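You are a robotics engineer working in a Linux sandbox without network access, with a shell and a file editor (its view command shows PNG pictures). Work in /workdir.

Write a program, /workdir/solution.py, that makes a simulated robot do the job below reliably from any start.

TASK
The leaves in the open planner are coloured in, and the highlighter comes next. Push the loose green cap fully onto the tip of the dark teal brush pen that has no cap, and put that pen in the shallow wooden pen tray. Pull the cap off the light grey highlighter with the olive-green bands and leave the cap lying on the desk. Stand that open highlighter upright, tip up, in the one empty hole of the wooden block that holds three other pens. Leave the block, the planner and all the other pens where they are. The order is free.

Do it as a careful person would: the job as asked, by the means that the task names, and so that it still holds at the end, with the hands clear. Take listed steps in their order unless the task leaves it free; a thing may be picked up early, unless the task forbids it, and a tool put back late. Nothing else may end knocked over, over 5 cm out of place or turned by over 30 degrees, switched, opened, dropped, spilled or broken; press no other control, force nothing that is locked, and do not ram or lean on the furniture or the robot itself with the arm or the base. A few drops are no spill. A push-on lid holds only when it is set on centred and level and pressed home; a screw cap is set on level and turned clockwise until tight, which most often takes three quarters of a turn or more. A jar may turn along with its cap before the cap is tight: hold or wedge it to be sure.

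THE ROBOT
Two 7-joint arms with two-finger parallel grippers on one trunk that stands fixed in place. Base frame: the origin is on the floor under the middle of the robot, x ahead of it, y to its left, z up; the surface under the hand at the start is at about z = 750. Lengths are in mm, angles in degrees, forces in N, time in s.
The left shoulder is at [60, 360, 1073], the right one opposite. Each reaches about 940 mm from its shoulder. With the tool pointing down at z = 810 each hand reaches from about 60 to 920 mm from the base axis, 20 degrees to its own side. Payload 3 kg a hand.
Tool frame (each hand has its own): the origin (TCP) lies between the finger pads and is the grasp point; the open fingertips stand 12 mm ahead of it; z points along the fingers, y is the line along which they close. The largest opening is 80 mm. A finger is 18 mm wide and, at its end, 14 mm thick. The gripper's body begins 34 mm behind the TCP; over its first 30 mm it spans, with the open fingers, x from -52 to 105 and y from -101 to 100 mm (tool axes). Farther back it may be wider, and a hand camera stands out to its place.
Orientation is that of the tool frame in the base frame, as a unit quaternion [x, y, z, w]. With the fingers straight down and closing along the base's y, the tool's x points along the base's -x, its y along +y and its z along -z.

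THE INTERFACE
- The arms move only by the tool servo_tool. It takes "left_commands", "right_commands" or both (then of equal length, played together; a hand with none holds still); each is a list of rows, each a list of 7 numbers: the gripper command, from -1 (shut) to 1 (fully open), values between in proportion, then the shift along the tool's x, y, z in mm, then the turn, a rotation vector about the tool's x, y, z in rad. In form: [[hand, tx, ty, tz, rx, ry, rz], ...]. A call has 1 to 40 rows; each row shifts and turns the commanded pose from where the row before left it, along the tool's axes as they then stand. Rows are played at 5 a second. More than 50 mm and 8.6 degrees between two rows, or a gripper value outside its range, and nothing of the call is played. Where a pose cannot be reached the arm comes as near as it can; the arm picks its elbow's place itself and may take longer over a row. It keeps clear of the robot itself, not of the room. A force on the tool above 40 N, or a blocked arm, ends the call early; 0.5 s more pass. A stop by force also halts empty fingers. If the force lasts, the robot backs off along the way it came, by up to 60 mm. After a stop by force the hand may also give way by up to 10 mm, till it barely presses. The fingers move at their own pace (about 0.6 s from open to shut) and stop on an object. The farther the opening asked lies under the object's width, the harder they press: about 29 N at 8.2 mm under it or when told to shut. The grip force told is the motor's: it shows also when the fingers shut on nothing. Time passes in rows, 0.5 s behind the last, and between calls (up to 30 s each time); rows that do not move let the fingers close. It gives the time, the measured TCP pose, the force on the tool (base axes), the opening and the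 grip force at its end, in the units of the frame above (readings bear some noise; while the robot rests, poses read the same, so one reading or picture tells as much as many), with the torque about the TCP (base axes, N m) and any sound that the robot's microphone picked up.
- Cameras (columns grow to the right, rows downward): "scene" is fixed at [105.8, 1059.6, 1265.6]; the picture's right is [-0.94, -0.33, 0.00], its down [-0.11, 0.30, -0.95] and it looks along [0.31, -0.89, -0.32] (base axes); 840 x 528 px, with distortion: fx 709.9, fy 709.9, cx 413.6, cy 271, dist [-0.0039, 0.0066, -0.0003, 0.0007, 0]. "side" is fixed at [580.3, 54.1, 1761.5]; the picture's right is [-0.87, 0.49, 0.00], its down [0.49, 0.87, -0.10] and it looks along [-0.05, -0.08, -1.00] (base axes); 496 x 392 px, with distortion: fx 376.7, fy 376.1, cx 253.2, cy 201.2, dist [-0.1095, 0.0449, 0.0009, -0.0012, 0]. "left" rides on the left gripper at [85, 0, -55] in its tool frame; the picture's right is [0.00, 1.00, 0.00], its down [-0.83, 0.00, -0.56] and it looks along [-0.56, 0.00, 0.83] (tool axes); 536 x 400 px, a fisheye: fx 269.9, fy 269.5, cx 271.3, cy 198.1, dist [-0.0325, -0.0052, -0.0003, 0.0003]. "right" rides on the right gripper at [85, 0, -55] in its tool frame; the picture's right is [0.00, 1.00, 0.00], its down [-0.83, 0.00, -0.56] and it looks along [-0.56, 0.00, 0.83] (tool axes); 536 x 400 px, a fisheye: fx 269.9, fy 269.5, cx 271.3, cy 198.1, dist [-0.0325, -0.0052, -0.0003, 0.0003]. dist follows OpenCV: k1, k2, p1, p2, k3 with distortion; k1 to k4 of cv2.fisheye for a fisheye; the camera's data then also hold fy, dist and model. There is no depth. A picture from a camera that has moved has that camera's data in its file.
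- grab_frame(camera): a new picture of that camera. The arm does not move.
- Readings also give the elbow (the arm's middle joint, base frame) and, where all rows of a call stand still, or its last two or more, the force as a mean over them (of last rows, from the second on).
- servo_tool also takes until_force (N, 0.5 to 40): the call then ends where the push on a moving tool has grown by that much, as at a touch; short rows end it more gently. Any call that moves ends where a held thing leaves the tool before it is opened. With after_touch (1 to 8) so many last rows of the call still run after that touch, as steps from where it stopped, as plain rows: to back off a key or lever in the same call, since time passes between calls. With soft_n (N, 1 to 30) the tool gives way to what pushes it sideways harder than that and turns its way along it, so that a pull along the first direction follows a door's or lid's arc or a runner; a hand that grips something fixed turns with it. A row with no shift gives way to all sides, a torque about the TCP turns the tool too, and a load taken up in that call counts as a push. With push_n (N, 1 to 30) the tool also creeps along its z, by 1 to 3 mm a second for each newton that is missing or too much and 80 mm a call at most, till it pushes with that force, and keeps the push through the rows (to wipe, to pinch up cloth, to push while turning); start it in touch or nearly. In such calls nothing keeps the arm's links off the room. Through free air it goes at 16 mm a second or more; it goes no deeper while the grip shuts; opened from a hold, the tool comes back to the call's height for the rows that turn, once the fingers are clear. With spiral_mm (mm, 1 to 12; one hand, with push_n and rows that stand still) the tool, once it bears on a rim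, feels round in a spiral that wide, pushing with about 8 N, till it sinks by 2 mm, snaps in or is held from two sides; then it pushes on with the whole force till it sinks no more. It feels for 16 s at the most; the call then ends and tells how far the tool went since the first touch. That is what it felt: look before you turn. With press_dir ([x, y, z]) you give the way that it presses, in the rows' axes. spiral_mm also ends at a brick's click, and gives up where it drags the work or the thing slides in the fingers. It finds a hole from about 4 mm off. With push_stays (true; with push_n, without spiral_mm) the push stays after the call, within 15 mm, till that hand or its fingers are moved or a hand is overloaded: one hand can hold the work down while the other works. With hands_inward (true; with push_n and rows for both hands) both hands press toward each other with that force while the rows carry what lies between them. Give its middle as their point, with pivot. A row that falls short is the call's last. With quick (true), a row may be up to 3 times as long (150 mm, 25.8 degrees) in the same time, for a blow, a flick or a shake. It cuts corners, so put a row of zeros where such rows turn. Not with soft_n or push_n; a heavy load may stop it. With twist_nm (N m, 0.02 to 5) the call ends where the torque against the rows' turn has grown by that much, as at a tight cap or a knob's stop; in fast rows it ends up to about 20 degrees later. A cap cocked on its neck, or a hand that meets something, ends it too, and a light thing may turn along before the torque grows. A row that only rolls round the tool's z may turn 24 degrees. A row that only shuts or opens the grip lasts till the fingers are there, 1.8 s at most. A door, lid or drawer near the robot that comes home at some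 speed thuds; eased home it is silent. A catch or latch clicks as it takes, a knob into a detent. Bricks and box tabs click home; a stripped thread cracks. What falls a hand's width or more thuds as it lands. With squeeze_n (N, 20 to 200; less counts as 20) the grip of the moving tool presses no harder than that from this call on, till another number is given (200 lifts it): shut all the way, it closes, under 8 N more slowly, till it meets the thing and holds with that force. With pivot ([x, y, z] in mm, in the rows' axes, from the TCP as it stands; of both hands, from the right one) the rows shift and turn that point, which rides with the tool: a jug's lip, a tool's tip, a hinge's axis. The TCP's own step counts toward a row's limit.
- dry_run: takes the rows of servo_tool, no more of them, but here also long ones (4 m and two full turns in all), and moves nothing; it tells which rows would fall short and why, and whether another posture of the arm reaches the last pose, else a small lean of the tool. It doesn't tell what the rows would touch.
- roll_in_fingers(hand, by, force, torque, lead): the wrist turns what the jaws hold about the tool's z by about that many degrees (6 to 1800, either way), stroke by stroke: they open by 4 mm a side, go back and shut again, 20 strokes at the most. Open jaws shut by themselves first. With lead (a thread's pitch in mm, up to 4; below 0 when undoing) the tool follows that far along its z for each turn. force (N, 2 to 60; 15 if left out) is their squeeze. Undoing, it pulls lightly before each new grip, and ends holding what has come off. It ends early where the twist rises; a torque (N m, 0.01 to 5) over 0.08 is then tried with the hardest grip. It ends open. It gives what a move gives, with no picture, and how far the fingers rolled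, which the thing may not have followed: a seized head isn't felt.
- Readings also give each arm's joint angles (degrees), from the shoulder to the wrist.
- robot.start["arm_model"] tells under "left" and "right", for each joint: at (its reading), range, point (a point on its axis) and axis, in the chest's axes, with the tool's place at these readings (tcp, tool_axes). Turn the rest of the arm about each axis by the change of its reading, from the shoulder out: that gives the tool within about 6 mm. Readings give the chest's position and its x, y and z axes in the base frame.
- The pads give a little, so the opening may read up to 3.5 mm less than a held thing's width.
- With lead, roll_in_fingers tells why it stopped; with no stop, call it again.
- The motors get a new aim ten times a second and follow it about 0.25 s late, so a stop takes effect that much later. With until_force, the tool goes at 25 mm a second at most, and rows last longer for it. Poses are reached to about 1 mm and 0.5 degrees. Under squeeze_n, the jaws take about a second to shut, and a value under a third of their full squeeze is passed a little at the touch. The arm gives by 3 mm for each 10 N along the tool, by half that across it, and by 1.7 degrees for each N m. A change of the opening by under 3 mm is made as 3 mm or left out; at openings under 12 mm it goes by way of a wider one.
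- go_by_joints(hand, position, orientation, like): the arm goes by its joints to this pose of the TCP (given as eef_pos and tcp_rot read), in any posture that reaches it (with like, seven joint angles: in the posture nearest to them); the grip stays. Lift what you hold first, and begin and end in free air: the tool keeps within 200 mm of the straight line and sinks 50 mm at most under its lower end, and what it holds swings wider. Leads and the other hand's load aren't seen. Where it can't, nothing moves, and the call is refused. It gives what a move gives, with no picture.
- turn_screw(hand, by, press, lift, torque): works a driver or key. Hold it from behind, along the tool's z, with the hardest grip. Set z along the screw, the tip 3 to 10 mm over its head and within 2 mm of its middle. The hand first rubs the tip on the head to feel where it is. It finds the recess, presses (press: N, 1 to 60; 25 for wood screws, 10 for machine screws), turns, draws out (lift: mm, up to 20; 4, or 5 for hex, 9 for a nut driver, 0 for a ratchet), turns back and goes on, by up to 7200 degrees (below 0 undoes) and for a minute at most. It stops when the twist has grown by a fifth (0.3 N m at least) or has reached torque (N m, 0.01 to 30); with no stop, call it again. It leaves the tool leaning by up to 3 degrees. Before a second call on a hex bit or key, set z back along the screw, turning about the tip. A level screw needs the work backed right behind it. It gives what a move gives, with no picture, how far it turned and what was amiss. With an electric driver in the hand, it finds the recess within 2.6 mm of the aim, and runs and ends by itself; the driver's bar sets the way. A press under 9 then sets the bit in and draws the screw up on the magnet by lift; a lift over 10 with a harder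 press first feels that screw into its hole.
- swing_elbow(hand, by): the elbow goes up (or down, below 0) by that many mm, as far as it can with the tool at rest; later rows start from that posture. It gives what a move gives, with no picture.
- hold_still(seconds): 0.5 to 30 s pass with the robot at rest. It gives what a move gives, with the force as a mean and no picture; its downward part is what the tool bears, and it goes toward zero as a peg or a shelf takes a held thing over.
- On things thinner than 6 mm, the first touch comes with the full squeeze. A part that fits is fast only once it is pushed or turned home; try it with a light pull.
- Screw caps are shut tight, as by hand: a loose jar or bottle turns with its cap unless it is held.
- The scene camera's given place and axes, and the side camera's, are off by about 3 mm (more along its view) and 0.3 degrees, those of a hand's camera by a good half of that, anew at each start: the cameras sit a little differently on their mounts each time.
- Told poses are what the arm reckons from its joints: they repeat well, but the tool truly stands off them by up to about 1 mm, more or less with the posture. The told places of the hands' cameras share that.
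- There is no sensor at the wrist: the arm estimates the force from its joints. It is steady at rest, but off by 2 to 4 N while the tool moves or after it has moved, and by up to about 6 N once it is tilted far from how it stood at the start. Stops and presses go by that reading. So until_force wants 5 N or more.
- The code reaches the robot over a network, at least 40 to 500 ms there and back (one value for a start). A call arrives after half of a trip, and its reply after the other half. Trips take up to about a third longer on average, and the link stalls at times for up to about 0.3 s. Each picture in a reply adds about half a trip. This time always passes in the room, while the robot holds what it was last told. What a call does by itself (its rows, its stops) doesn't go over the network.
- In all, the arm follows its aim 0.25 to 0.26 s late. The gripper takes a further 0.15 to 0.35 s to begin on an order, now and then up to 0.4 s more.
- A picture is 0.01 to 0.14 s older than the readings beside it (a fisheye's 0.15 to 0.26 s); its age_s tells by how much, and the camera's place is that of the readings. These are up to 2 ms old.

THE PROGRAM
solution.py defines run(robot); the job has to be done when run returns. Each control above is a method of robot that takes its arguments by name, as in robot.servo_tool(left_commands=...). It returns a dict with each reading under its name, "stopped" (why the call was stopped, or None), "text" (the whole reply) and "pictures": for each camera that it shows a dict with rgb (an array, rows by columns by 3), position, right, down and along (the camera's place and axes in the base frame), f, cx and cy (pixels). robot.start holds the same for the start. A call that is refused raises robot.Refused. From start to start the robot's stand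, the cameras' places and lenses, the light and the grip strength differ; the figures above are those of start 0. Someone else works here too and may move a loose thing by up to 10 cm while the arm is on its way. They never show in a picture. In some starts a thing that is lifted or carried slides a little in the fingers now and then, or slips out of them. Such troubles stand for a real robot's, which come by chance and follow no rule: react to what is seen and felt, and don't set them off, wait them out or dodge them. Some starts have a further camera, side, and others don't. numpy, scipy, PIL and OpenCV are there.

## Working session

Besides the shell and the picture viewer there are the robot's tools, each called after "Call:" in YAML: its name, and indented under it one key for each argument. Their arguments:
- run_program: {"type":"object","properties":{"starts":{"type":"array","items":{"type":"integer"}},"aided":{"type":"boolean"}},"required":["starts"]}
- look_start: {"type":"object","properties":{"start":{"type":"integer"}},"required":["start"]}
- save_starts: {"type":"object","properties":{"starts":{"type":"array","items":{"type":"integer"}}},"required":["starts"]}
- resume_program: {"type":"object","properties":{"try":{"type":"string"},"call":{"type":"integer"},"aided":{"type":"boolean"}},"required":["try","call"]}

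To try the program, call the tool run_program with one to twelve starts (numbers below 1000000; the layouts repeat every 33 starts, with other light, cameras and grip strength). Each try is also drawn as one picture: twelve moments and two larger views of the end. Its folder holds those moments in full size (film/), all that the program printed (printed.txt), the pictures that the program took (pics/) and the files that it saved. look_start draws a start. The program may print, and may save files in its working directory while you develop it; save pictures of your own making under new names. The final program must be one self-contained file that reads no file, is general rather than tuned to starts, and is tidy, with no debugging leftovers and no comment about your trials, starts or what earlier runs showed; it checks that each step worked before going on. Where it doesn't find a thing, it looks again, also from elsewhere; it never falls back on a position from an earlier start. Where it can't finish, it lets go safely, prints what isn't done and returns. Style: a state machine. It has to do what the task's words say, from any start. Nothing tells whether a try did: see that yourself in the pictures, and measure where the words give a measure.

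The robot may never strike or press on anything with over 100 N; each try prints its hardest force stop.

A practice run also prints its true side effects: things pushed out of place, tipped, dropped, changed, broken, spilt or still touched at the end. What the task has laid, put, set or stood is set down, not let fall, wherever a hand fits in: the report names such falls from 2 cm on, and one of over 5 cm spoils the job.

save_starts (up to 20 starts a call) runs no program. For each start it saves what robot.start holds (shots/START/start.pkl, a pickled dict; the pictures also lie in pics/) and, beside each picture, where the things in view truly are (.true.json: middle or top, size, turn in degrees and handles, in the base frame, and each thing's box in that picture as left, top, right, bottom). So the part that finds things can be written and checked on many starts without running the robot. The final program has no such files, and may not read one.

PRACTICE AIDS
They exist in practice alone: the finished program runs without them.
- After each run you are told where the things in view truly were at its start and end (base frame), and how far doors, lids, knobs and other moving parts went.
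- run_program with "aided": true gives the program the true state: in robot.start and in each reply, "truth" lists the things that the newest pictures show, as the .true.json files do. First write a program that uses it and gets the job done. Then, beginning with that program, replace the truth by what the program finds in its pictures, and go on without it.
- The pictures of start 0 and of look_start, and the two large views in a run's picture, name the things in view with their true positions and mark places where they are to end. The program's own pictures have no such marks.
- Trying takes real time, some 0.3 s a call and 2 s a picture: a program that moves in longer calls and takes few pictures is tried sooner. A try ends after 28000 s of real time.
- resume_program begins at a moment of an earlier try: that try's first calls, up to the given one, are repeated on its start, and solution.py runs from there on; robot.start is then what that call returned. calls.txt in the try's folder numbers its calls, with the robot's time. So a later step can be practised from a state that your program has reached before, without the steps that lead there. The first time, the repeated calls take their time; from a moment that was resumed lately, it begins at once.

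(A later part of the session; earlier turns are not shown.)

View /workdir/view/a.png

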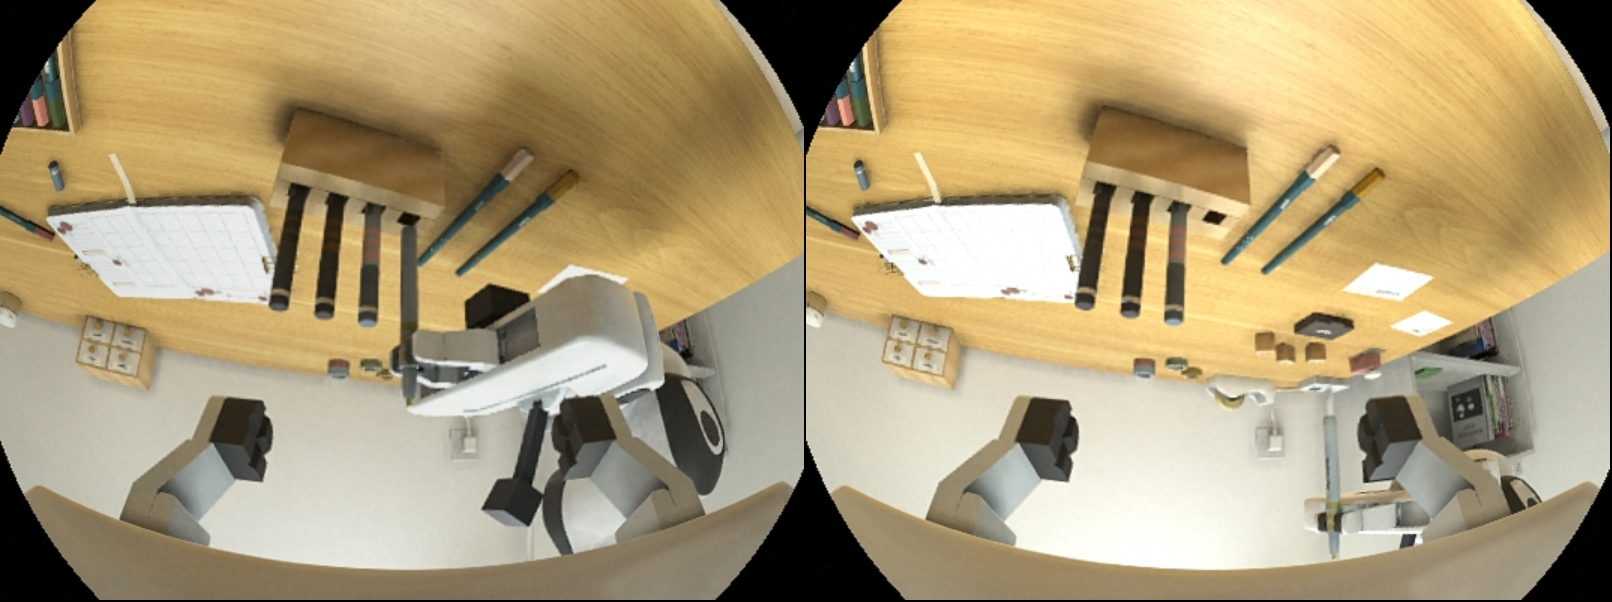

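```bash
cd /workdir && wc -l src/*.py dev/hook.py && cat src/p0_head.py src/p1_vision.py
```

```text
   82 src/p0_head.py
  426 src/p1_vision.py
  186 src/p2_rig.py
  560 src/p3_job.py
   89 dev/hook.py
 1343 total
"""Cap the brush pen and lay it in the tray; uncap the highlighter and stand it in the block.

Lengths are in mm, angles in degrees, forces in N.
"""
from collections import Counter, namedtuple
from functools import partial
from itertools import product

import cv2
import numpy as np
from scipy.optimize import least_squares
from scipy.spatial.transform import Rotation

DESK = 750.0
UP = np.array([0.0, 0.0, 1.0])
SIDES = ("left", "right")


# ---------------------------------------------------------------- geometry

def unit(vector):
    return vector / (np.linalg.norm(vector, axis=-1, keepdims=True) + 1e-9)


def level(azimuth):
    """The level unit vector with this azimuth."""
    return np.array([np.cos(np.radians(azimuth)), np.sin(np.radians(azimuth)), 0.0])


def azimuth_of(vector):
    return np.degrees(np.arctan2(vector[1], vector[0]))


def wrap(angle):
    return (angle + 180.0) % 360.0 - 180.0


def turn(rotation_vector):
    return Rotation.from_rotvec(rotation_vector, degrees=True).as_matrix()


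def attitude(heading, pitch=0.0, lean=0.0):
    """Axes with z down and x at the heading; pitch lifts x, lean rolls about the heading."""
    return Rotation.from_euler("ZXY", [heading, lean, -pitch], degrees=True).as_matrix() * [1, -1, -1]


def angles_of(axes):
    """Heading, pitch and lean: the inverse of attitude()."""
    heading, lean, pitch = Rotation.from_matrix(axes * [1, -1, -1]).as_euler("ZXY", degrees=True)
    return np.array([heading, -pitch, lean])


class Pose:
    """A place and three axes, the columns of a matrix."""

    def __init__(self, place=(0.0, 0.0, 0.0), axes=np.eye(3)):
        self.place = np.array(place, float)
        self.axes = np.array(axes, float)

    def __mul__(self, other):
        return Pose(self.outer(other.place), self.axes @ other.axes)

    def inverse(self):
        return Pose(self.inner(np.zeros(3)), self.axes.T)

    def outer(self, points):
        return np.asarray(points) @ self.axes.T + self.place

    def inner(self, points):
        return (np.asarray(points) - self.place) @ self.axes

    def along(self, distance):
        """The point at this distance along the x axis."""
        return self.place + distance * self.axes[:, 0]

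    def shifted(self, shift):
        return Pose(self.place + shift, self.axes)

    def nudged(self, change):
        """Shifted along and turned about its own axes."""
        return self * Pose(change[:3], turn(change[3:6]))


# ---------------------------------------------------------------- pictures

# The range of each paint in log R/G, log G/B and log brightness against the desk.
PAINTS = {
    "teal": ((-1.0, -0.19), (-0.2, 0.14), (-2.4, -0.05)),
    "green": ((-0.22, -0.07), (0.14, 0.6), (-1.7, 0.1)),
    "brush": ((-0.1, 0.03), (0.0, 0.3), (-1.6, -0.15)),
    "grey": ((-0.09, 0.09), (-0.1, 0.2), (-0.75, 0.3)),
    "band": ((-0.05, 0.11), (0.33, 0.85), (-1.3, 0.3)),
    "slate": ((-0.16, -0.03), (-0.12, 0.08), (-1.1, 0.05)),
    "wood": ((0.13, 0.36), (0.3, 0.8), (-0.7, 0.6)),
    "paper": ((-0.08, 0.05), (-0.12, 0.14), (-0.25, 9.0)),
    "pale": ((0.1, 0.19), (0.21, 0.34), (-0.3, 0.6)),
    "dark": ((-0.04, 1.0), (-1.0, 1.5), (-9.0, -0.55)),
}
PAINT_FADE = np.array([0.08, 0.1, 0.3])
DESK_TINT = np.array([0.21, 0.48])

Hand = namedtuple("Hand", "pose opening load")


def hand_boxes(opening):
    """Boxes in the tool frame that hide what lies behind them: body, pads and finger links."""
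    half = opening / 2
    boxes = [((-32, -100, -100), (31, 100, -36))]
    for low, high in (((-10, half, -11), (10, half + 16, 13)), ((-10, half + 9, -40), (11, half + 29, -5))):
        boxes += [(low, high), ((low[0], -high[1], low[2]), (high[0], -low[1], high[2]))]
    return boxes


class View:
    """A picture from a hand's camera, with a map of how well each pixel matches each paint."""

    def __init__(self, side, picture, camera, hands):
        self.side, self.camera, self.hands = side, camera, hands
        self.focal = np.array([picture["f"], picture["fy"]])
        self.centre = np.array([picture["cx"], picture["cy"]])
        self.bend = np.r_[picture["dist"][3::-1], 1.0]
        self.rgb = cv2.GaussianBlur(np.asarray(picture["rgb"], np.float32), (0, 0), 0.7)
        self.maps = self._paint_maps()

    def _paint_maps(self):
        logs = np.log(self.rgb + 4)
        tone = np.dstack([-np.diff(logs, axis=2), logs.mean(axis=2)])
        glare = self.rgb[..., 0] > 247
        desk = (np.abs(tone[..., :2] - DESK_TINT) < (0.17, 0.25)).all(axis=2) & (tone[..., 2] > 4) & ~glare
        tone -= np.median(tone[desk], axis=0) - np.r_[DESK_TINT, 0] if desk.mean() > 0.02 else (0, 0, 4.8)
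        tone[glare, 0] = 0.45 * tone[glare, 1]
        maps = {}
        for name, ranges in PAINTS.items():
            low, high = np.transpose(ranges)
            maps[name] = np.clip(1 - np.maximum(low - tone, tone - high) / PAINT_FADE, 0, 1).prod(axis=2)
        maps["thing"] = 1 - np.maximum(maps["wood"], maps["paper"])
        slope = sum(cv2.Sobel(logs, -1, k, 1 - k, scale=0.125) ** 2 for k in (0, 1)).mean(axis=2)
        maps["edge"] = slope / (slope + 0.04 ** 2)
        maps["shade"] = np.clip(0.3 + (cv2.GaussianBlur(tone[..., 2], (0, 0), 4) - tone[..., 2]) / 0.2, 0, 1)
        return {name: image.astype(np.float32) for name, image in maps.items()}

    def project(self, points, camera=None):
        rays = (camera or self.camera).inner(points)
        aside = np.hypot(rays[..., :1], rays[..., 1:2]) + 1e-9
        angle = np.arctan2(aside, rays[..., 2:])
        return rays[..., :2] / aside * angle * np.polyval(self.bend, angle ** 2) * self.focal + self.centre

    def paint_at(self, paint, points):
        return sample(self.maps[paint], self.project(points))

    def sees(self, points, through=None):
        """Which points lie in the picture, hidden neither by a hand nor by its load (but for hand `through`)."""
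        pixels = self.project(points)
        seen = ((pixels > 2) & (pixels < np.array(self.rgb.shape[1::-1]) - 3)).all(axis=-1)
        seen &= unit(self.camera.inner(points))[..., 2] > 0.52
        for side, hand in self.hands.items():
            blinds = [(hand.pose, box) for box in hand_boxes(hand.opening)]
            if hand.load and side != through:
                rod = hand.load.shape
                blinds.append((hand.pose * hand.load.pose, ((rod.rear, -7, -5), (rod.front, 7, 5))))
            for frame, (low, high) in blinds:
                eye = frame.inner(self.camera.place)
                rays = frame.inner(points) - eye + 1e-9
                first, second = (low - eye) / rays, (high - eye) / rays
                enter, leave = np.minimum(first, second).max(axis=-1), np.maximum(first, second).min(axis=-1)
                seen &= (enter > leave) | (enter > 1) | (leave < 0)
        return seen

    def pixel_size(self, point):
        return np.linalg.norm(point - self.camera.place) / self.focal[0]


def sample(image, pixels):
    pixels = np.asarray(pixels, np.float32)
    return cv2.remap(image, pixels[..., 0], pixels[..., 1], cv2.INTER_LINEAR)


def grid(xs, ys, z):
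    """Points on a level plane, as an array of len(xs) by len(ys)."""
    return np.stack(np.meshgrid(xs, ys, [z], indexing="ij"), axis=-1)[:, :, 0].astype(float)


# ---------------------------------------------------------------- shapes
#
# A shape gives, in its own frame and for a camera at `eye`,
#   probes: groups of points that show a paint (weight above 0) or don't (below 0),
#   marks:  points on its outline, each with the direction across the outline.
# A search over a whole picture starts from its `key`, a point and a paint, with the origin at
# height `rest` over the desk; it goes in steps of `grain` and through `sweep` degrees, and a
# score of `enough` counts as found.

Probe = namedtuple("Probe", "paint weight points")


class Rod:
    """A pen or a cap: a radius and paints along its x axis; a telltale paint sets it apart from look-alikes."""

    rest, grain, sweep, slack = 10.0, 2.0, 360, (4, 3, 6, 0, 4, 3)

    def __init__(self, name, profile, paints, key, enough, girth_slack=0.01, telltale=None):
        self.name, self.profile, self.paints, self.telltale = name, profile, paints, telltale
        self.enough, self.girth_slack = enough, girth_slack
        self.key = next((np.array([key, 0.0, 0.0]), paint) for low, high, paint in paints if low <= key <= high)
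        self.stations, self.radii = np.transpose(profile)
        self.rear, self.front = self.stations[[0, -1]]

    def capped(self, name, cap, middle, key):
        """This pen with the middle of a cap at the given station."""
        mouth = middle + cap.rear
        profile = [(s, r) for s, r in self.profile if s <= mouth] + [(s + middle + 0.01, r) for s, r in cap.profile]
        paints = [(low, min(high, mouth), paint) for low, high, paint in self.paints if low < mouth]
        paints += [(low + middle, high + middle, paint) for low, high, paint in cap.paints]
        return Rod(name, profile, paints, key, self.enough, cap.girth_slack)

    def beyond(self, station):
        """The part of this pen between a station and its tip."""
        profile = [(station, self.radius(station))] + [(s, r) for s, r in self.profile if s > station]
        paints = [(max(low, station), high, paint) for low, high, paint in self.paints if high > station]
        return Rod(self.name, profile, paints, self.key[0][0], self.enough)

    def radius(self, station):
        return np.interp(station, self.stations, self.radii)

    def _surface(self, eye, stations, across, extra=0.0):
        """Points on the side that faces the eye; across runs from -1 to 1 between the outlines."""
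        facing = unit(eye * [0, 1, 1])
        sideways = np.cross([1, 0, 0], facing)
        stations = np.asarray(stations, float)[:, None]
        radius = self.radius(stations) + extra
        return np.vstack([stations * [1, 0, 0] + radius * (k * sideways + np.sqrt(1 - k * k) * facing)
                          for k in across])

    def _end(self, eye, outward, beyond=0.0):
        """Where the outline crosses the axis at the rear (outward -1) or the front (1)."""
        stations, rims = np.tile(self.stations, 2), np.r_[self.radii, -self.radii]
        last = np.argmax(outward * np.arctan2(stations - eye[0], np.hypot(*eye[1:]) - rims))
        return np.array([[stations[last] + outward * beyond, 0, 0]]) + rims[last] * unit(eye * [0, 1, 1])

    def probes(self, eye, pixel, lying):
        margin = 0.8 + 1.2 * pixel
        groups = []
        for low, high, paint in self.paints:
            count = int(np.clip((high - low) / 4, 2, 24))
            stations = low + (high - low) * (np.arange(count) + 0.5) / count
            weight = np.sqrt(high - low) * (2.2 if paint == self.telltale else 1)
            groups.append(Probe(paint, weight, self._surface(eye, stations, (-0.5, 0, 0.5))))
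            groups.append(Probe(paint, -0.7 * weight, self._surface(eye, stations, (-1, 1), margin)))
        for outward, paint in ((-1, self.paints[0][2]), (1, self.paints[-1][2])):
            groups.append(Probe(paint, -4.0, np.vstack([self._end(eye, outward, margin + k) for k in (0, 2, 5)])))
        outline = self._surface(eye, np.linspace(self.rear + 1, self.front - 1, 24), (-1, 1))
        groups.append(Probe("edge", 0.5 * credit(groups), outline))
        for outward in (-1, 1) if lying else ():
            beyond = [self._end(eye, outward, margin + k) + [0, y, 0] for k in (1, 4, 8, 13) for y in (-4, 0, 4)]
            groups.append(Probe("thing", -0.3 * credit(groups), np.vstack(beyond)))
        return groups

    def marks(self, eye):
        # Stations at even steps in the picture, and none at a shoulder.
        distance = np.hypot(*eye[1:])
        bearings = np.arctan2([self.rear + 2 - eye[0], self.front - 2 - eye[0]], distance)
        stations = eye[0] + distance * np.tan(np.arange(*bearings, 0.015))
        stations = stations[np.abs(self.radius(stations + 1.5) - self.radius(stations - 1.5)) < 0.75]
        sides = self._surface(eye, stations, (-1, 1))
        rings = [a[1] for a, b in zip(self.paints, self.paints[1:]) if a[2] != b[2] and a[1] == b[0]]
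        crossings = np.vstack(3 * [self._end(eye, -1), self._end(eye, 1)] + [self._surface(eye, rings, (-0.3, 0, 0.3))])
        return np.vstack([sides, crossings]), np.vstack([unit(sides * [0, 1, 1]), [[1, 0, 0]] * len(crossings)])


def rectangle(half_x, half_y, z, count, middle_x=0.0):
    """Points round a level rectangle, each with its outward direction."""
    points, directions = [], []
    for k in np.linspace(-1, 1, count + 2)[1:-1]:
        for sign in (-1, 1):
            points += [(middle_x + sign * half_x, k * half_y, z), (middle_x + k * half_x, sign * half_y, z)]
            directions += [(sign, 0, 0), (0, sign, 0)]
    return np.array(points), np.array(directions, float)


class Tray:
    """The shallow pen tray, its x axis along the pens."""

    name, enough, girth_slack = "pen tray", 0.7, 0.0
    rest, grain, sweep, slack = 0.0, 4.0, 180, (4, 4, 0, 0, 0, 1.5)
    half, wall, floor, top = np.array([104.0, 125.0]), 5.0, 5.0, 16.0
    key = (np.array([99.0, 120.0, 16.0]), "edge")

    def ring(self, outside, count=10):
        return rectangle(*(self.half + outside), self.top, count)

    def probes(self, eye, pixel, lying):
        rim = self.ring(-self.wall / 2)[0]
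        return [Probe("edge", 1.0, self.ring(-self.wall)[0]), Probe("shade", 1.0, self.ring(-self.wall - 2)[0]),
                Probe("wood", 0.7, rim), Probe("edge", 0.5, self.ring(0)[0]), Probe("shade", -1.0, rim),
                Probe("edge", -1.0, self.ring(10)[0]), Probe("wood", 0.5, self.ring(22)[0])]

    def marks(self, eye):
        return self.ring(-self.wall, 20)


class Block:
    """The wooden block, its x axis along the row of holes and toward the empty one."""

    name, enough, girth_slack = "wooden block", 0.8, 0.0
    rest, grain, sweep, slack = 0.0, 2.5, 360, (3, 3, 0, 0, 0, 3)
    half, top, depth, pen_top = np.array([56.0, 23.0]), 58.0, 54.0, 140.0
    hole, hole_half, pens = np.array([39.0, 0.0, 58.0]), 7.0, (-39.0, -13.0, 13.0)
    key = (hole, "dark")

    def rim(self, outside, count):
        return rectangle(self.hole_half + outside, self.hole_half + outside, self.top, count, self.hole[0])

    def probes(self, eye, pixel, lying):
        shafts = np.array([(x, 0, z) for x in self.pens for z in np.linspace(self.top + 8, self.pen_top - 6, 7)])
        beside = np.cross(UP, unit((eye - shafts) * [1, 1, 0]))
        return [Probe("dark", 1.0, self.rim(-3.5, 2)[0]), Probe("dark", 1.0, shafts[:14]),
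                Probe("pale", 2.0, self.rim(4.0, 3)[0]), Probe("thing", 1.0, shafts[14:]),
                Probe("teal", -2.0, shafts), Probe("edge", 1.0, self.rim(0, 3)[0]),
                Probe("edge", 1.0, np.vstack([shafts - 5.5 * beside, shafts + 5.5 * beside])),
                Probe("pale", 2.0, rectangle(*(self.half - 5), self.top, 6)[0]),
                Probe("wood", 1.0, rectangle(*(self.half + 12), self.top, 6)[0])]

    def marks(self, eye):
        return [np.vstack(pair) for pair in zip(self.rim(0, 5), rectangle(*self.half, self.top, 3))]

    def solid(self):
        """Points on the block and its pens, to keep the hands away from."""
        pens = [(x, 0, z) for x in self.pens for z in np.linspace(self.top, self.pen_top, 9)]
        return np.vstack([rectangle(*self.half, z, 9)[0] for z in (15, 35, self.top)] + [pens])


PEN = Rod("brush pen",
          [(-89, 3.9), (-45, 4.95), (0, 5.05), (51, 5.05), (51.1, 4.25), (62, 4.25), (63.5, 4.4), (77.6, 2.6),
           (77.7, 2.45), (84, 1.6), (89.2, 0.35)],
          [(-89, -75, "teal"), (-75, 51, "teal"), (51, 77.6, "teal"), (77.6, 87, "brush")],
          key=0, enough=0.8, telltale="brush")
PEN_CAP = Rod("green cap", [(-24, 6.7), (0, 6.5), (22, 6.1), (23.6, 5.5)],
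              [(-24, -7.2, "teal"), (-7.2, 23.6, "green")], key=8, enough=0.8, girth_slack=0.04)
MARKER = Rod("open highlighter",
             [(-62.5, 3.8), (-59.5, 4.9), (-52, 5.35), (37.2, 5.5), (37.3, 4.35), (45, 4.35), (52, 3.65), (55, 3.1),
              (55.1, 2.05), (61.5, 1.4)],
             [(-62.5, 10, "grey"), (10, 15.4, "band"), (15.4, 19.1, "grey"), (19.1, 24.5, "band"),
              (24.5, 28, "grey"), (28, 33.5, "band"), (33.5, 55, "grey"), (55, 61.5, "band")], key=22, enough=0.7)
MARKER_CAP = Rod("highlighter's cap", [(-18, 5.75), (18, 5.55)], [(-18, 10, "slate"), (13.5, 18, "slate")],
                 key=-4, enough=0.7, girth_slack=0.02)
PEN_CAP_SEAT, MARKER_CAP_SEAT = 75.0, 55.4
CAPPED_PEN = PEN.capped("capped brush pen", PEN_CAP, PEN_CAP_SEAT, key=83)
CAPPED_MARKER = MARKER.capped("highlighter", MARKER_CAP, MARKER_CAP_SEAT, key=22)
TRAY, BLOCK = Tray(), Block()


# ---------------------------------------------------------------- fitting shapes to pictures

# A shape with a guess at its pose (in the base frame, or in the tool frame of `hand`) and the
# slack of that guess: shifts along and turns about the shape's own axes.
Guess = namedtuple("Guess", "shape pose slack hand", defaults=[None])
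Edges = namedtuple("Edges", "points outward pixels normals weights")
Sighting = namedtuple("Sighting", "view guess pose score share edges")

CAMERA_SLACK = np.array([1.5, 1.5, 1.5, 0.2, 0.2, 0.2])
SWELL_SLACK = 0.25  # pixels by which blur makes outlines swell or shrink


def carrier(view, guess):
    return view.hands[guess.hand].pose if guess.hand else Pose()


def visible(view, guess, pose, points):
    """A held thing lies midway between the pads, wherever the camera's error seems to put it."""
    if guess.hand:
        pose = Pose(pose.place * [1, 0, 1], pose.axes)
    return view.sees((carrier(view, guess) * pose).outer(points), through=guess.hand)


def credit(groups):
    return sum(max(group.weight, 0) for group in groups) + 1e-6


def visible_probes(view, guess, pose):
    """The probes that the camera can see, and their share of all."""
    placed = carrier(view, guess) * pose
    eye = placed.inner(view.camera.place)
    lying = not guess.hand and abs(placed.axes[2, 0]) < 0.5
    groups = guess.shape.probes(eye, view.pixel_size(placed.place), lying)
    seen = np.split(visible(view, guess, pose, np.vstack([group.points for group in groups])),
                    np.cumsum([len(group.points) for group in groups]))
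    kept = []
    for (paint, weight, points), mask in zip(groups, seen):
        if guess.hand and paint != "edge":  # at a grazing angle a pen only mirrors the desk
            mask = mask & (np.abs(unit(points - eye)[:, 0]) < 0.79)
        if mask.any():
            kept.append(Probe(paint, weight * mask.mean(), points[mask]))
    return kept, credit(kept) / credit(groups)


def match(view, groups, pose, changes):
    """For each change of the pose, how well the picture shows the probes: 1 at best."""
    turns = turn(changes[:, 3:6])
    total = np.zeros(len(changes))
    for group in groups:
        points = pose.outer(group.points @ turns.transpose(0, 2, 1) + changes[:, None, :3])
        total += group.weight * view.paint_at(group.paint, points).mean(axis=1)
    return total / credit(groups)


def settle(view, guess):
    """The pose near the guess that matches the picture best, by ever narrower random sampling."""
    random = np.random.default_rng(0)
    start = carrier(view, guess) * guess.pose
    mean, spread = np.zeros(6), np.eye(6)
    for _ in range(14):
        groups, _ = visible_probes(view, guess, guess.pose.nudged(mean * guess.slack))
        tries = random.multivariate_normal(mean, spread, 400)
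        merit = match(view, groups, start, tries * guess.slack) - 0.006 * (tries ** 2).sum(axis=1)
        best = tries[np.argsort(-merit)[:25]]
        mean, spread = best.mean(axis=0), 0.7 * np.cov(best.T) + 0.3 * spread
    return guess.pose.nudged(mean * guess.slack)


def find_edges(view, guess, pose):
    """For each visible mark, the strongest edge near where the pose puts it."""
    placed = carrier(view, guess) * pose
    points, across = guess.shape.marks(placed.inner(view.camera.place))
    seen = visible(view, guess, pose, points)
    pixels = view.project(placed.outer(points))
    normals = unit(view.project(placed.outer(points + 0.1 * across)) - pixels)
    steps = np.arange(-5.0, 5.1, 0.25)
    colours = sample(view.rgb, pixels[:, None] + steps[:, None] * normals[:, None])
    slope = np.linalg.norm(colours[:, 4:] - colours[:, :-4], axis=2)
    steps = steps[2:-2]
    peak = np.argmax(slope * np.exp(-(steps / 3.0) ** 2 / 2), axis=1)
    near = np.abs(steps - steps[peak, None]) <= 1.5
    strength = (slope * near).max(axis=1)
    crest = np.maximum(slope - 0.6 * strength[:, None], 0) * near + 1e-9
    pixels = pixels + ((crest * steps).sum(axis=1) / crest.sum(axis=1))[:, None] * normals
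    outward = across[:, 0] == 0
    return Edges(*(column[seen] for column in (points, outward, pixels, normals, strength / (strength + 15))))


def fuse(sightings, cameras_err=True):
    """The poses that explain the edges of all the sightings at once, one for each shape."""
    guesses = {s.guess.shape: s.guess for s in sightings}
    sides = sorted({s.view.side for s in sightings})
    slack = np.array([np.r_[g.slack, g.shape.girth_slack] for g in guesses.values()]
                     + [np.r_[CAMERA_SLACK * cameras_err, SWELL_SLACK]] * len(sides))

    def changes_of(x):
        return dict(zip([*guesses, *sides], x.reshape(slack.shape) * slack))

    def misfit(x, softness):
        changes, parts = changes_of(x), [x]
        for view, guess, *_, edges in sightings:
            change, error = changes[guess.shape], changes[view.side]
            pose = carrier(view, guess) * guesses[guess.shape].pose.nudged(change)
            points = pose.outer(edges.points * (1 + change[6] * np.array([0, 1, 1])))
            off = ((view.project(points, view.camera.nudged(error)) - edges.pixels) * edges.normals).sum(axis=1)
            off += error[6] * edges.outward
            parts.append(edges.weights * np.sign(off) * softness * np.sqrt(np.log1p((off / softness) ** 2)) / 0.8)
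        return np.concatenate(parts)

    x = np.zeros(slack.size)
    for softness in (6.0, 0.8):
        x = least_squares(misfit, x, args=(softness,), max_nfev=15).x
    return {shape: guess.pose.nudged(changes_of(x)[shape]) for shape, guess in guesses.items()}


def sight(view, guess, wider=1.0):
    """Look for a shape near a guess in one picture."""
    loose = guess._replace(slack=np.hypot(wider * np.array(guess.slack), [1.5, 1.5, 1.0, 0, 0.2, 0.2]))
    pose = settle(view, loose)
    for _ in range(2):
        near = loose._replace(pose=pose, slack=np.minimum(loose.slack, 3))
        pose = fuse([Sighting(view, near, pose, 0, 0, find_edges(view, guess, pose))], False)[guess.shape]
    groups, share = visible_probes(view, guess, pose)
    score = match(view, groups, carrier(view, guess) * pose, np.zeros((1, 6)))[0]
    return Sighting(view, guess, pose, score, share, find_edges(view, guess, pose))


def scan(view, shape, count=3):
    """Sightings of a shape lying or standing anywhere on the desk in a picture."""
    key, paint = shape.key
    span = np.arange(-400, 400, shape.grain)
    cells = grid(view.camera.place[0] + span, view.camera.place[1] + span, DESK + shape.rest + key[2])
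    seeds = cells[view.paint_at(paint, cells) > 0.4]
    seeds = seeds[view.sees(seeds) & (np.linalg.norm(seeds - view.camera.place, axis=1) < 520)]
    if not len(seeds):
        return []
    seeds = np.random.default_rng(0).permutation(seeds)[:4000]
    groups = shape.probes(400 * UP, 1.0, True)
    sieves = [group for group in groups if group.weight > 0][:4]
    reach = max(np.linalg.norm(group.points - key, axis=1).max() for group in groups)
    changes = []
    for heading in np.arange(0, shape.sweep, np.degrees(2 * shape.grain / reach)):
        axes = turn(heading * UP)
        places, merit = seeds - axes @ key, 0.0
        for (paint, _, points), keep in zip(sieves, (1200, 400, 150, 60)):
            merit = merit + view.paint_at(paint, places[:, None] + points[::len(points) // 7 + 1] @ axes.T).mean(axis=1)
            best = np.argsort(-merit)[:keep]
            places, merit = places[best], merit[best]
        changes.append(np.hstack([places, np.tile(heading * UP, (len(places), 1))]))
    changes = np.vstack(changes)
    merit = match(view, groups, Pose(), changes)
    found = []
    while len(found) < count and merit.max() > 0.3:
        best = changes[np.argmax(merit)]
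        found.append(sight(view, Guess(shape, Pose().nudged(best), shape.slack)))
        same = (np.linalg.norm(changes[:, :2] - best[:2], axis=1) < 20) & (np.abs(wrap(changes[:, 5] - best[5])) < 30)
        merit[same] = 0
    return sorted(found, key=lambda s: -s.score)
```

```bash
cd /workdir && cat src/p2_rig.py dev/hook.py dev/build.sh dev/t0.py
```

```text
# ---------------------------------------------------------------- the arms

SHOULDERS = {"left": np.array([60.0, 360.0, 0.0]), "right": np.array([60.0, -360.0, 0.0])}
INWARD = {"left": 270.0, "right": 90.0}  # the heading of a level hand that points at the other one
EASY_SPAN = 780.0
WIDE, SHUT = 80.0, 0.0
FINGERTIP, FINGER_HALF = 12.0, 9.0


class Trouble(Exception):
    """A step did not work as it should."""


def other(side):
    return SIDES[side == "left"]


def is_level(pose):
    return pose.axes[2, 2] > -0.5


def span(side, point):
    """The level distance of a point from a shoulder."""
    return np.linalg.norm((point - SHOULDERS[side])[..., :2], axis=-1)


def easy_heading(side, point):
    """The heading of a hand that points down over this point with its wrist in mid range."""
    return azimuth_of(point - SHOULDERS[side]) + (135.0 if side == "left" else 225.0)


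def steering(side, pose):
    """Heading, pitch and lean, the heading counted within the range through which the wrist turns."""
    angles = angles_of(pose.axes)
    middle = INWARD[side] if is_level(pose) else easy_heading(side, pose.place)
    angles[0] = middle + wrap(angles[0] - middle)
    return angles


def raised(side, pose):
    """The pose well within reach, at a height where the hand and its load clear all that is on the desk."""
    rise = max(DESK + (270 if is_level(pose) else 190) - pose.place[2], 0)
    beyond = max(span(side, pose.place) - EASY_SPAN, 0)
    return pose.shifted(rise * UP - beyond * level(azimuth_of(pose.place - SHOULDERS[side])))


def backed(pose, distance):
    return pose.shifted(-distance * pose.axes[:, 2])


def resting(side, hand_level):
    """Where a hand waits, out of the other one's way, and tips between pointing down and level."""
    return Pose((570, 0.95 * SHOULDERS[side][1], DESK + 270), attitude(INWARD[side], 90 * hand_level))


class Rig:
    """Both arms, what they hold and what the microphone heard."""

    def __init__(self, robot):
        self.robot, self.reading = robot, robot.start
        self.grips = dict.fromkeys(SIDES, WIDE)
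        self.loads = dict.fromkeys(SIDES)
        self.dropped, self.sounds = {}, ""
        self.mounts = {}
        for side in SIDES:
            picture = robot.start["pictures"][side]
            camera = Pose(picture["position"], np.transpose([picture[axis] for axis in ("right", "down", "along")]))
            self.mounts[side] = self.pose(side).inverse() * camera

    def pose(self, side):
        return Pose(self.reading[side + "_eef_pos"], Rotation.from_quat(self.reading[side + "_tcp_rot"]).as_matrix())

    def opening(self, side):
        return self.reading[side + "_opening"]

    def load_pose(self, side):
        return self.pose(side) * self.loads[side].pose

    def tool_for(self, side, pose):
        """The pose of the tool that gives its load this pose."""
        return pose * self.loads[side].pose.inverse()

    def look(self, side):
        picture = self._call(self.robot.grab_frame, camera=side)["pictures"][side]
        hands = {name: Hand(self.pose(name), self.opening(name), self.loads[name]) for name in SIDES}
        return View(side, picture, self.pose(side) * self.mounts[side], hands)

    def _call(self, control, **arguments):
        try:
            reply = control(**arguments)
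        except self.robot.Refused as refusal:
            raise Trouble(f"a call was refused: {refusal}") from refusal
        self.sounds += " ".join(line for line in reply["text"].splitlines() if line.startswith("heard"))
        return reply

    def _rows(self, side, path, stride, swing=7.5):
        rows, here = [], self.pose(side)
        for goal in path:
            start, angles = here.place, steering(side, here)
            shift, change = goal.place - start, steering(side, goal) - angles
            count = int(np.ceil(max(np.linalg.norm(shift) / stride, np.linalg.norm(change) / swing, 0.1)))
            for part in np.arange(1, count + 1) / count:
                there = Pose(start + part * shift, attitude(*(angles + part * change)))
                step, here = here.inverse() * there, there
                rows.append([*step.place, *Rotation.from_matrix(step.axes).as_rotvec()])
        return rows

    def _commands(self, side, rows):
        return {side + "_commands": [[self.grips[side] / 40 - 1, *map(float, row)] for row in rows]}

    def _play(self, rows, still, **options):
        """Play rows and then some that stand still; gives the reason if that ended early."""
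        count = max(map(len, rows.values())) + still
        for first in range(0, count, 40):
            commands = {}
            for side, own in rows.items():
                commands.update(self._commands(side, (own + [[0] * 6] * (count - len(own)))[first:first + 40]))
            self.reading = self._call(self.robot.servo_tool, **commands, **options)
            self.check_loads()
            if self.reading["stopped"]:
                return self.reading["stopped"]
        return None

    def check_loads(self):
        lost = [side for side in SIDES if self.loads[side] and self.opening(side) < 4]
        for side in lost:
            self.dropped[self.loads[side].shape] = self.load_pose(side)
            self.loads[side] = None
        if lost:
            raise Trouble(f"the {lost[0]} hand has lost its load")

    def move(self, paths, stride=35.0):
        """Lead one hand or both straight from each pose of its path to the next."""
        stopped = self._play({side: self._rows(side, path, stride) for side, path in paths.items()}, still=2)
        if stopped:
            raise Trouble(stopped)

    def shift(self, side, shift, stride=15.0):
        self.move({side: [self.pose(side).shifted(shift)]}, stride)

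    def touch(self, side, goal, force=5.0, stride=1.0):
        """Creep toward a pose; true if the hand or its load met something on the way."""
        return bool(self._play({side: self._rows(side, [goal], stride)}, still=0, until_force=force))

    def jaws(self, side, opening):
        self.grips[side] = opening
        self._play({side: []}, still=4)

    def release(self, side):
        self.loads[side] = None
        self.jaws(side, min(self.opening(side) + 13, WIDE))

    def route(self, side, goal):
        here = self.pose(side)
        tipping = [resting(side, is_level(pose)) for pose in (here, goal)] if is_level(here) != is_level(goal) else []
        return [raised(side, here), *tipping, raised(side, goal), goal]

    def travel(self, goals):
        """Take the hands up, across and down to their goals; a hand that has none makes way first."""
        if np.linalg.norm(self.pose("left").place - self.pose("right").place) < 220:
            self.part()
        for side in SIDES:
            if side not in goals:
                self.park(side)
        self.move({side: self.route(side, goal) for side, goal in goals.items()})

    def part(self):
        """Park both hands, the higher one first."""
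        for side in sorted(SIDES, key=lambda side: -self.pose(side).place[2]):
            self.park(side)

    def park(self, side):
        here = self.pose(side)
        goal = resting(side, is_level(here))
        if np.linalg.norm(goal.place - here.place) > 20:
            self.move({side: self.route(side, goal)})

    def reaches(self, side, goal):
        """Whether a hand can come to a pose along its fingers, with a little reach to spare."""
        if abs(steering(side, goal)[0] - easy_heading(side, goal.place)) > 172:
            return False
        goal = goal.shifted(6 * level(azimuth_of(goal.place - SHOULDERS[side])))
        rows = self._rows(side, self.route(side, backed(goal, 60)) + [goal], stride=200, swing=30)
        return "would fall short" not in self._call(self.robot.dry_run, **self._commands(side, rows))["text"]


# ======================= development hook (not part of the final program)
import pickle as _pk, traceback as _tb, time as _tm
np.set_printoptions(precision=1, suppress=True, linewidth=200)
_N = [0]; _T = {}; _R = [None]; _CALLS = [0]
def _t():
    return "%5.1f c%d" % (_R[0].reading.get("time_s", 0), _CALLS[0])
def _pp(p):
    return "%s az%.0f el%.0f" % (p.place, azimuth_of(p.axes[:, 0]), np.degrees(np.arcsin(np.clip(p.axes[2, 0], -1, 1))))
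_call0 = Rig._call
def _call(self, control, **kw):
    _CALLS[0] += 1
    r = _call0(self, control, **kw)
    t = r.get("truth") or []
    _T["now"] = t["things"] if isinstance(t, dict) else t
    for l in r["text"].splitlines():
        if l.startswith("heard"): print("      ", l)
    if r.get("stopped") and "as much as was asked" not in r["stopped"]: print("      ", _t(), "STOP", r["stopped"][:230], [r[s + "_force"] for s in SIDES if s + "_commands" in kw])
    if "fall short" in r["text"]: print("       DRY", r["text"][:200])
    if r.get("pictures") and "camera" in kw:
        _N[0] += 1
        pic = r["pictures"][kw["camera"]]
        _pk.dump(dict(pic=pic, cam=kw["camera"], truth=_T["now"], loads={s: l and (l.shape.name, l.pose.place, l.pose.axes) for s, l in self.loads.items()},
                      state={k: v for k, v in self.reading.items() if k not in ("pictures", "truth")}), open("v%02d.pkl" % _N[0], "wb"))
    return r
Rig._call = _call
_look0 = Rig.look
def _look(self, side):
    v = _look0(self, side); v.n = _N[0]; v.truth = {t["name"]: t for t in _T["now"]}
    return v
Rig.look = _look
_NAMES = {"brush pen": "sage brush pen", "capped brush pen": "sage brush pen", "green cap": "sage pen cap", "highlighter": "olive highlighter",
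          "open highlighter": "olive highlighter", "highlighter's cap": "olive highlighter cap"}
_sight0, _scan0, _fuse0, _quiet = sight, scan, fuse, [0]
def _show(s, tag):
    placed = carrier(s.view, s.guess) * s.pose
    t = s.view.truth.get(_NAMES.get(s.guess.shape.name))
    print("    %s v%02d%s %-17s %.2f/%.1f %s%s" % (tag, s.view.n, s.view.side[0], s.guess.shape.name + ("*" if s.guess.hand else ""), s.score, s.share, _pp(s.pose),
          " err%s" % (placed.place - t["centre"]) if t else ""))
def sight(view, guess, wider=1.0):
    _quiet[0] += 1; s = _sight0(view, guess, wider); _quiet[0] -= 1
    if not _quiet[0]: _show(s, "see ")
    return s
def scan(view, shape, count=3):
    _quiet[0] += 1; found = _scan0(view, shape, count); _quiet[0] -= 1
    for s in found[:2]:
        if s.score * s.share > shape.enough - 0.1: _show(s, "scan")
    return found
def fuse(sightings, cameras_err=True):
    out = _fuse0(sightings, cameras_err)
    if not _quiet[0]:
        for shape, pose in out.items():
            s = [s for s in sightings if s.guess.shape is shape][-1]; t = s.view.truth.get(_NAMES.get(shape.name))
            print("    fuse", shape.name, _pp(pose), " err%s" % ((carrier(s.view, s.guess) * pose).place - t["centre"]) if t else "")
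    return out
_touch0, _jaws0, _move0 = Rig.touch, Rig.jaws, Rig.move
def _touch(self, side, goal, force=5.0, stride=1.0):
    r = _touch0(self, side, goal, force, stride); print("   ", _t(), "touch", side, r, "at", self.pose(side).place, "off", self.pose(side).place - goal.place); return r
def _jaws(self, side, opening):
    _jaws0(self, side, opening); print("   ", _t(), "jaws", side, round(opening), self.opening(side), self.reading[side + "_finger_force"])
def _move(self, paths, stride=35.0):
    _move0(self, paths, stride)
    for side, path in paths.items():
        e = self.pose(side).place - path[-1].place; a = np.degrees(Rotation.from_matrix(self.pose(side).axes.T @ path[-1].axes).magnitude())
        if np.linalg.norm(e) > 2.5 or a > 1.2: print("   ", _t(), "MOVE ERR", side, path[-1].place, e, round(a, 1), self.reading[side + "_joint angles"])
Rig.touch, Rig.jaws, Rig.move = _touch, _jaws, _move
def _wrap(name):
    f = getattr(Job, name)
    def g(self, *a):
        print(_t(), name.upper(), *[getattr(x, "name", x) for x in a]); return f(self, *a)
    setattr(Job, name, g)
for _n in "recover survey fetch put_down mate press stow uncap lay_cap stand withdraw".split(): _wrap(_n)
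_other0 = Job.is_other
def _other(self, s):
    _quiet[0] += 1; r = _other0(self, s); _quiet[0] -= 1
    if r: print("    (look-alike)", s.pose.place)
    return r
Job.is_other = _other
_spot0 = Job.spot
def _spot(self, length=0.0):
    p = _spot0(self, length); print("    spot", length, _pp(p)); return p
Job.spot = _spot
def run(robot):
    job = Job(robot); _R[0] = job.rig
    try: job.run()
    except Exception: print(_tb.format_exc())
    print(" " * 2200)
    print("END", _t(), dict(job.troubles), sorted(job.done))
#!/bin/bash
cd /workdir; cat src/p0_head.py src/p1_vision.py src/p2_rig.py src/p3_job.py > solution.py
[ "$1" = final ] || cat dev/hook.py $2 >> solution.py
python3 -m pyflakes solution.py 2>/dev/null; python3 -c "import ast;ast.parse(open('solution.py').read())"; wc -l solution.py
import sys,pickle,glob,time,json,os
src=''.join(open(f'/workdir/src/{p}.py').read() for p in('p0_head','p1_vision','p2_rig','p3_job') if os.path.exists(f'/workdir/src/{p}.py'))
exec(compile(src,'src','exec'))
np.set_printoptions(precision=2,suppress=True,linewidth=170)
def load(f):
    d=pickle.load(open(f if f[0]=='/' else f'/workdir/runs/{f}.pkl','rb')); t=d.get('truth') or []
    if isinstance(t,dict): t=t['things']
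    st=d['state']; hands={s:Hand(Pose(st[s+'_eef_pos'],Rotation.from_quat(st[s+'_tcp_rot']).as_matrix()),st[s+'_opening'],None) for s in SIDES}
    side=d.get('cam') or min(SIDES,key=lambda s:np.linalg.norm(hands[s].pose.place-d['pic']['position']))
    p=d['pic']; cam=Pose(hands[side].pose.outer([85,0,-55]),np.transpose([p[k] for k in('right','down','along')]))
    v=View(side,p,cam,hands); v.T={x['name']:x for x in t}; v.raw=p['rgb']; v.name=f
    return v
def shot(k,side):
    d=pickle.load(open(f'/workdir/shots/{k}/start.pkl','rb')); t=json.load(open(f'/workdir/shots/{k}/pics/000_{side}.true.json'))
    pickle.dump(dict(state=d,pic=d['pictures'][side],cam=side,truth=t),open('/tmp/x%d.pkl'%os.getpid(),'wb')); v=load('/tmp/x%d.pkl'%os.getpid()); v.name=f'{k}/{side}'; return v
def draw(v,sights,sc=3,pad=14,box=None,text=''):
    P=np.vstack([s.edges.pixels for s in sights if len(s.edges.pixels)] or [np.array([[200,200.],[300,300]])])
    x0,y0=np.maximum(P.min(0)-pad,0).astype(int); x1,y1=(P.max(0)+pad).astype(int)
    if box: x0,y0,x1,y1=box
    im=cv2.resize(np.ascontiguousarray(v.raw[y0:y1,x0:x1,::-1]),None,fx=sc,fy=sc,interpolation=cv2.INTER_CUBIC)
    im=(255*(im/255.)**0.75).astype(np.uint8)
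    for s in sights:
        Q=v.project((carrier(v,s.guess)*s.pose).outer(s.edges.points))
        for q,p in zip(Q,s.edges.pixels):
            cv2.circle(im,tuple(int(k) for k in (p-[x0,y0]+.5)*sc),1,(0,255,255),-1)
            cv2.circle(im,tuple(int(k) for k in (q-[x0,y0]+.5)*sc),1,(0,0,255),-1)
    cv2.putText(im,text,(2,12),0,0.4,(255,0,255),1)
    return im
def tile(ims,name,W=1700):
    rows=[[]];w=0
    for i in ims:
        if w+i.shape[1]>W and rows[-1]: rows.append([]);w=0
        rows[-1].append(i);w+=i.shape[1]+2
    R=[]
    for r in rows:
        H=max(i.shape[0] for i in r); x=np.hstack([np.pad(i,((0,H-i.shape[0]+2),(0,2),(0,0))) for i in r]); R.append(x)
    W=max(r.shape[1] for r in R); cv2.imwrite(f'/workdir/view/{name}.png',np.vstack([np.pad(r,((0,0),(0,W-r.shape[1]),(0,0))) for r in R]))
LIE=(5,5,5,0,4,5); HELD=(5,0.8,3,0,5,0.5)
def cases(k):
    r=f'011_start{k}/'
    out=[]
    def lying(f,shape,name,az,sl=0):
        v=load(r+f)
        if name in v.T: out.append((v,Guess(shape,Pose(v.T[name]['centre'],attitude(az,sl)),LIE)))
    def held(f,*items):
        v=load(r+f)
        for shape,hand,x,z in items: out.append((v,Guess(shape,Pose((x,0,z)),HELD,hand)))
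    for f in('pen_far','pen_near','ovR'): lying(f,PEN,'sage brush pen',106,8)
    for f in('cap_far','cap_near'): lying(f,PEN_CAP,'sage pen cap',61)
    for f in('hl_far','hl_near'): lying(f,CAPPED_MARKER,'olive highlighter',180)
    lying('lay1',MARKER_CAP,'olive highlighter cap',180)
    lying('tray3',CAPPED_PEN,'sage brush pen',180)
    P=(PEN,'right',-35,6);C=(PEN_CAP,'left',-5,8);M=(CAPPED_MARKER,'left',-18,6);O=(MARKER,'left',-18,6)
    held('pen_held',P);held('cap_held',C);held('hl_held',M)
    for f in('j0L','j0R','j1R','j2R','j2L'): held(f,P,C)
    held('j5R',(CAPPED_PEN,'right',-35,6));held('tray2',(CAPPED_PEN,'right',-35,6))
    held('u0L',M);held('u0R',M);held('b0L',O);held('b2L',O);held('b2R',O);held('lay0',(MARKER_CAP,'right',0,4))
    return out
SHAPES={s.name:s for s in(PEN,PEN_CAP,MARKER,MARKER_CAP,CAPPED_PEN,CAPPED_MARKER)}
def V(run,n):
    f=f'/workdir/runs/{run}/v{n:02d}.pkl'; v=load(f); L=pickle.load(open(f,'rb'))['loads']; v.n=n
    for side,l in L.items():
        if l: v.hands[side]=v.hands[side]._replace(load=held(SHAPES[l[0]],side,Pose(l[1],l[2])))
    return v
def groups_of(s):
    g,_=visible_probes(s.view,s.guess,s.pose); P=carrier(s.view,s.guess)*s.pose
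    return ' '.join(f"{p.paint[:3]}{'+' if p.weight>0 else '-'}{s.view.paint_at(p.paint,P.outer(p.points)[None]).mean():.2f}" for p in g)
def tone_of(v):
    logs=np.log(v.rgb+4); tone=np.dstack([-np.diff(logs,axis=2),logs.mean(axis=2)]); glare=v.rgb[...,0]>247
    desk=(np.abs(tone[...,:2]-DESK_TINT)<(0.17,0.25)).all(axis=2)&(tone[...,2]>4)&~glare
    return (tone-(np.median(tone[desk],axis=0)-np.r_[DESK_TINT,0])).astype(np.float32)
def tones(s,st=None):
    g=s.guess; v=s.view; P=carrier(v,g)*s.pose
    st=np.array([(a+b)/2 for a,b,_ in g.shape.paints]) if st is None else st
    t=sample(tone_of(v),v.project(P.outer(g.shape._surface(P.inner(v.camera.place),st,(0,))))[None])[0]
    return ' '.join(f'({x[0]:.2f},{x[1]:.2f},{x[2]:.1f})' for x in t)
def raw(v): return np.ascontiguousarray(v.raw[:,:,::-1])
```

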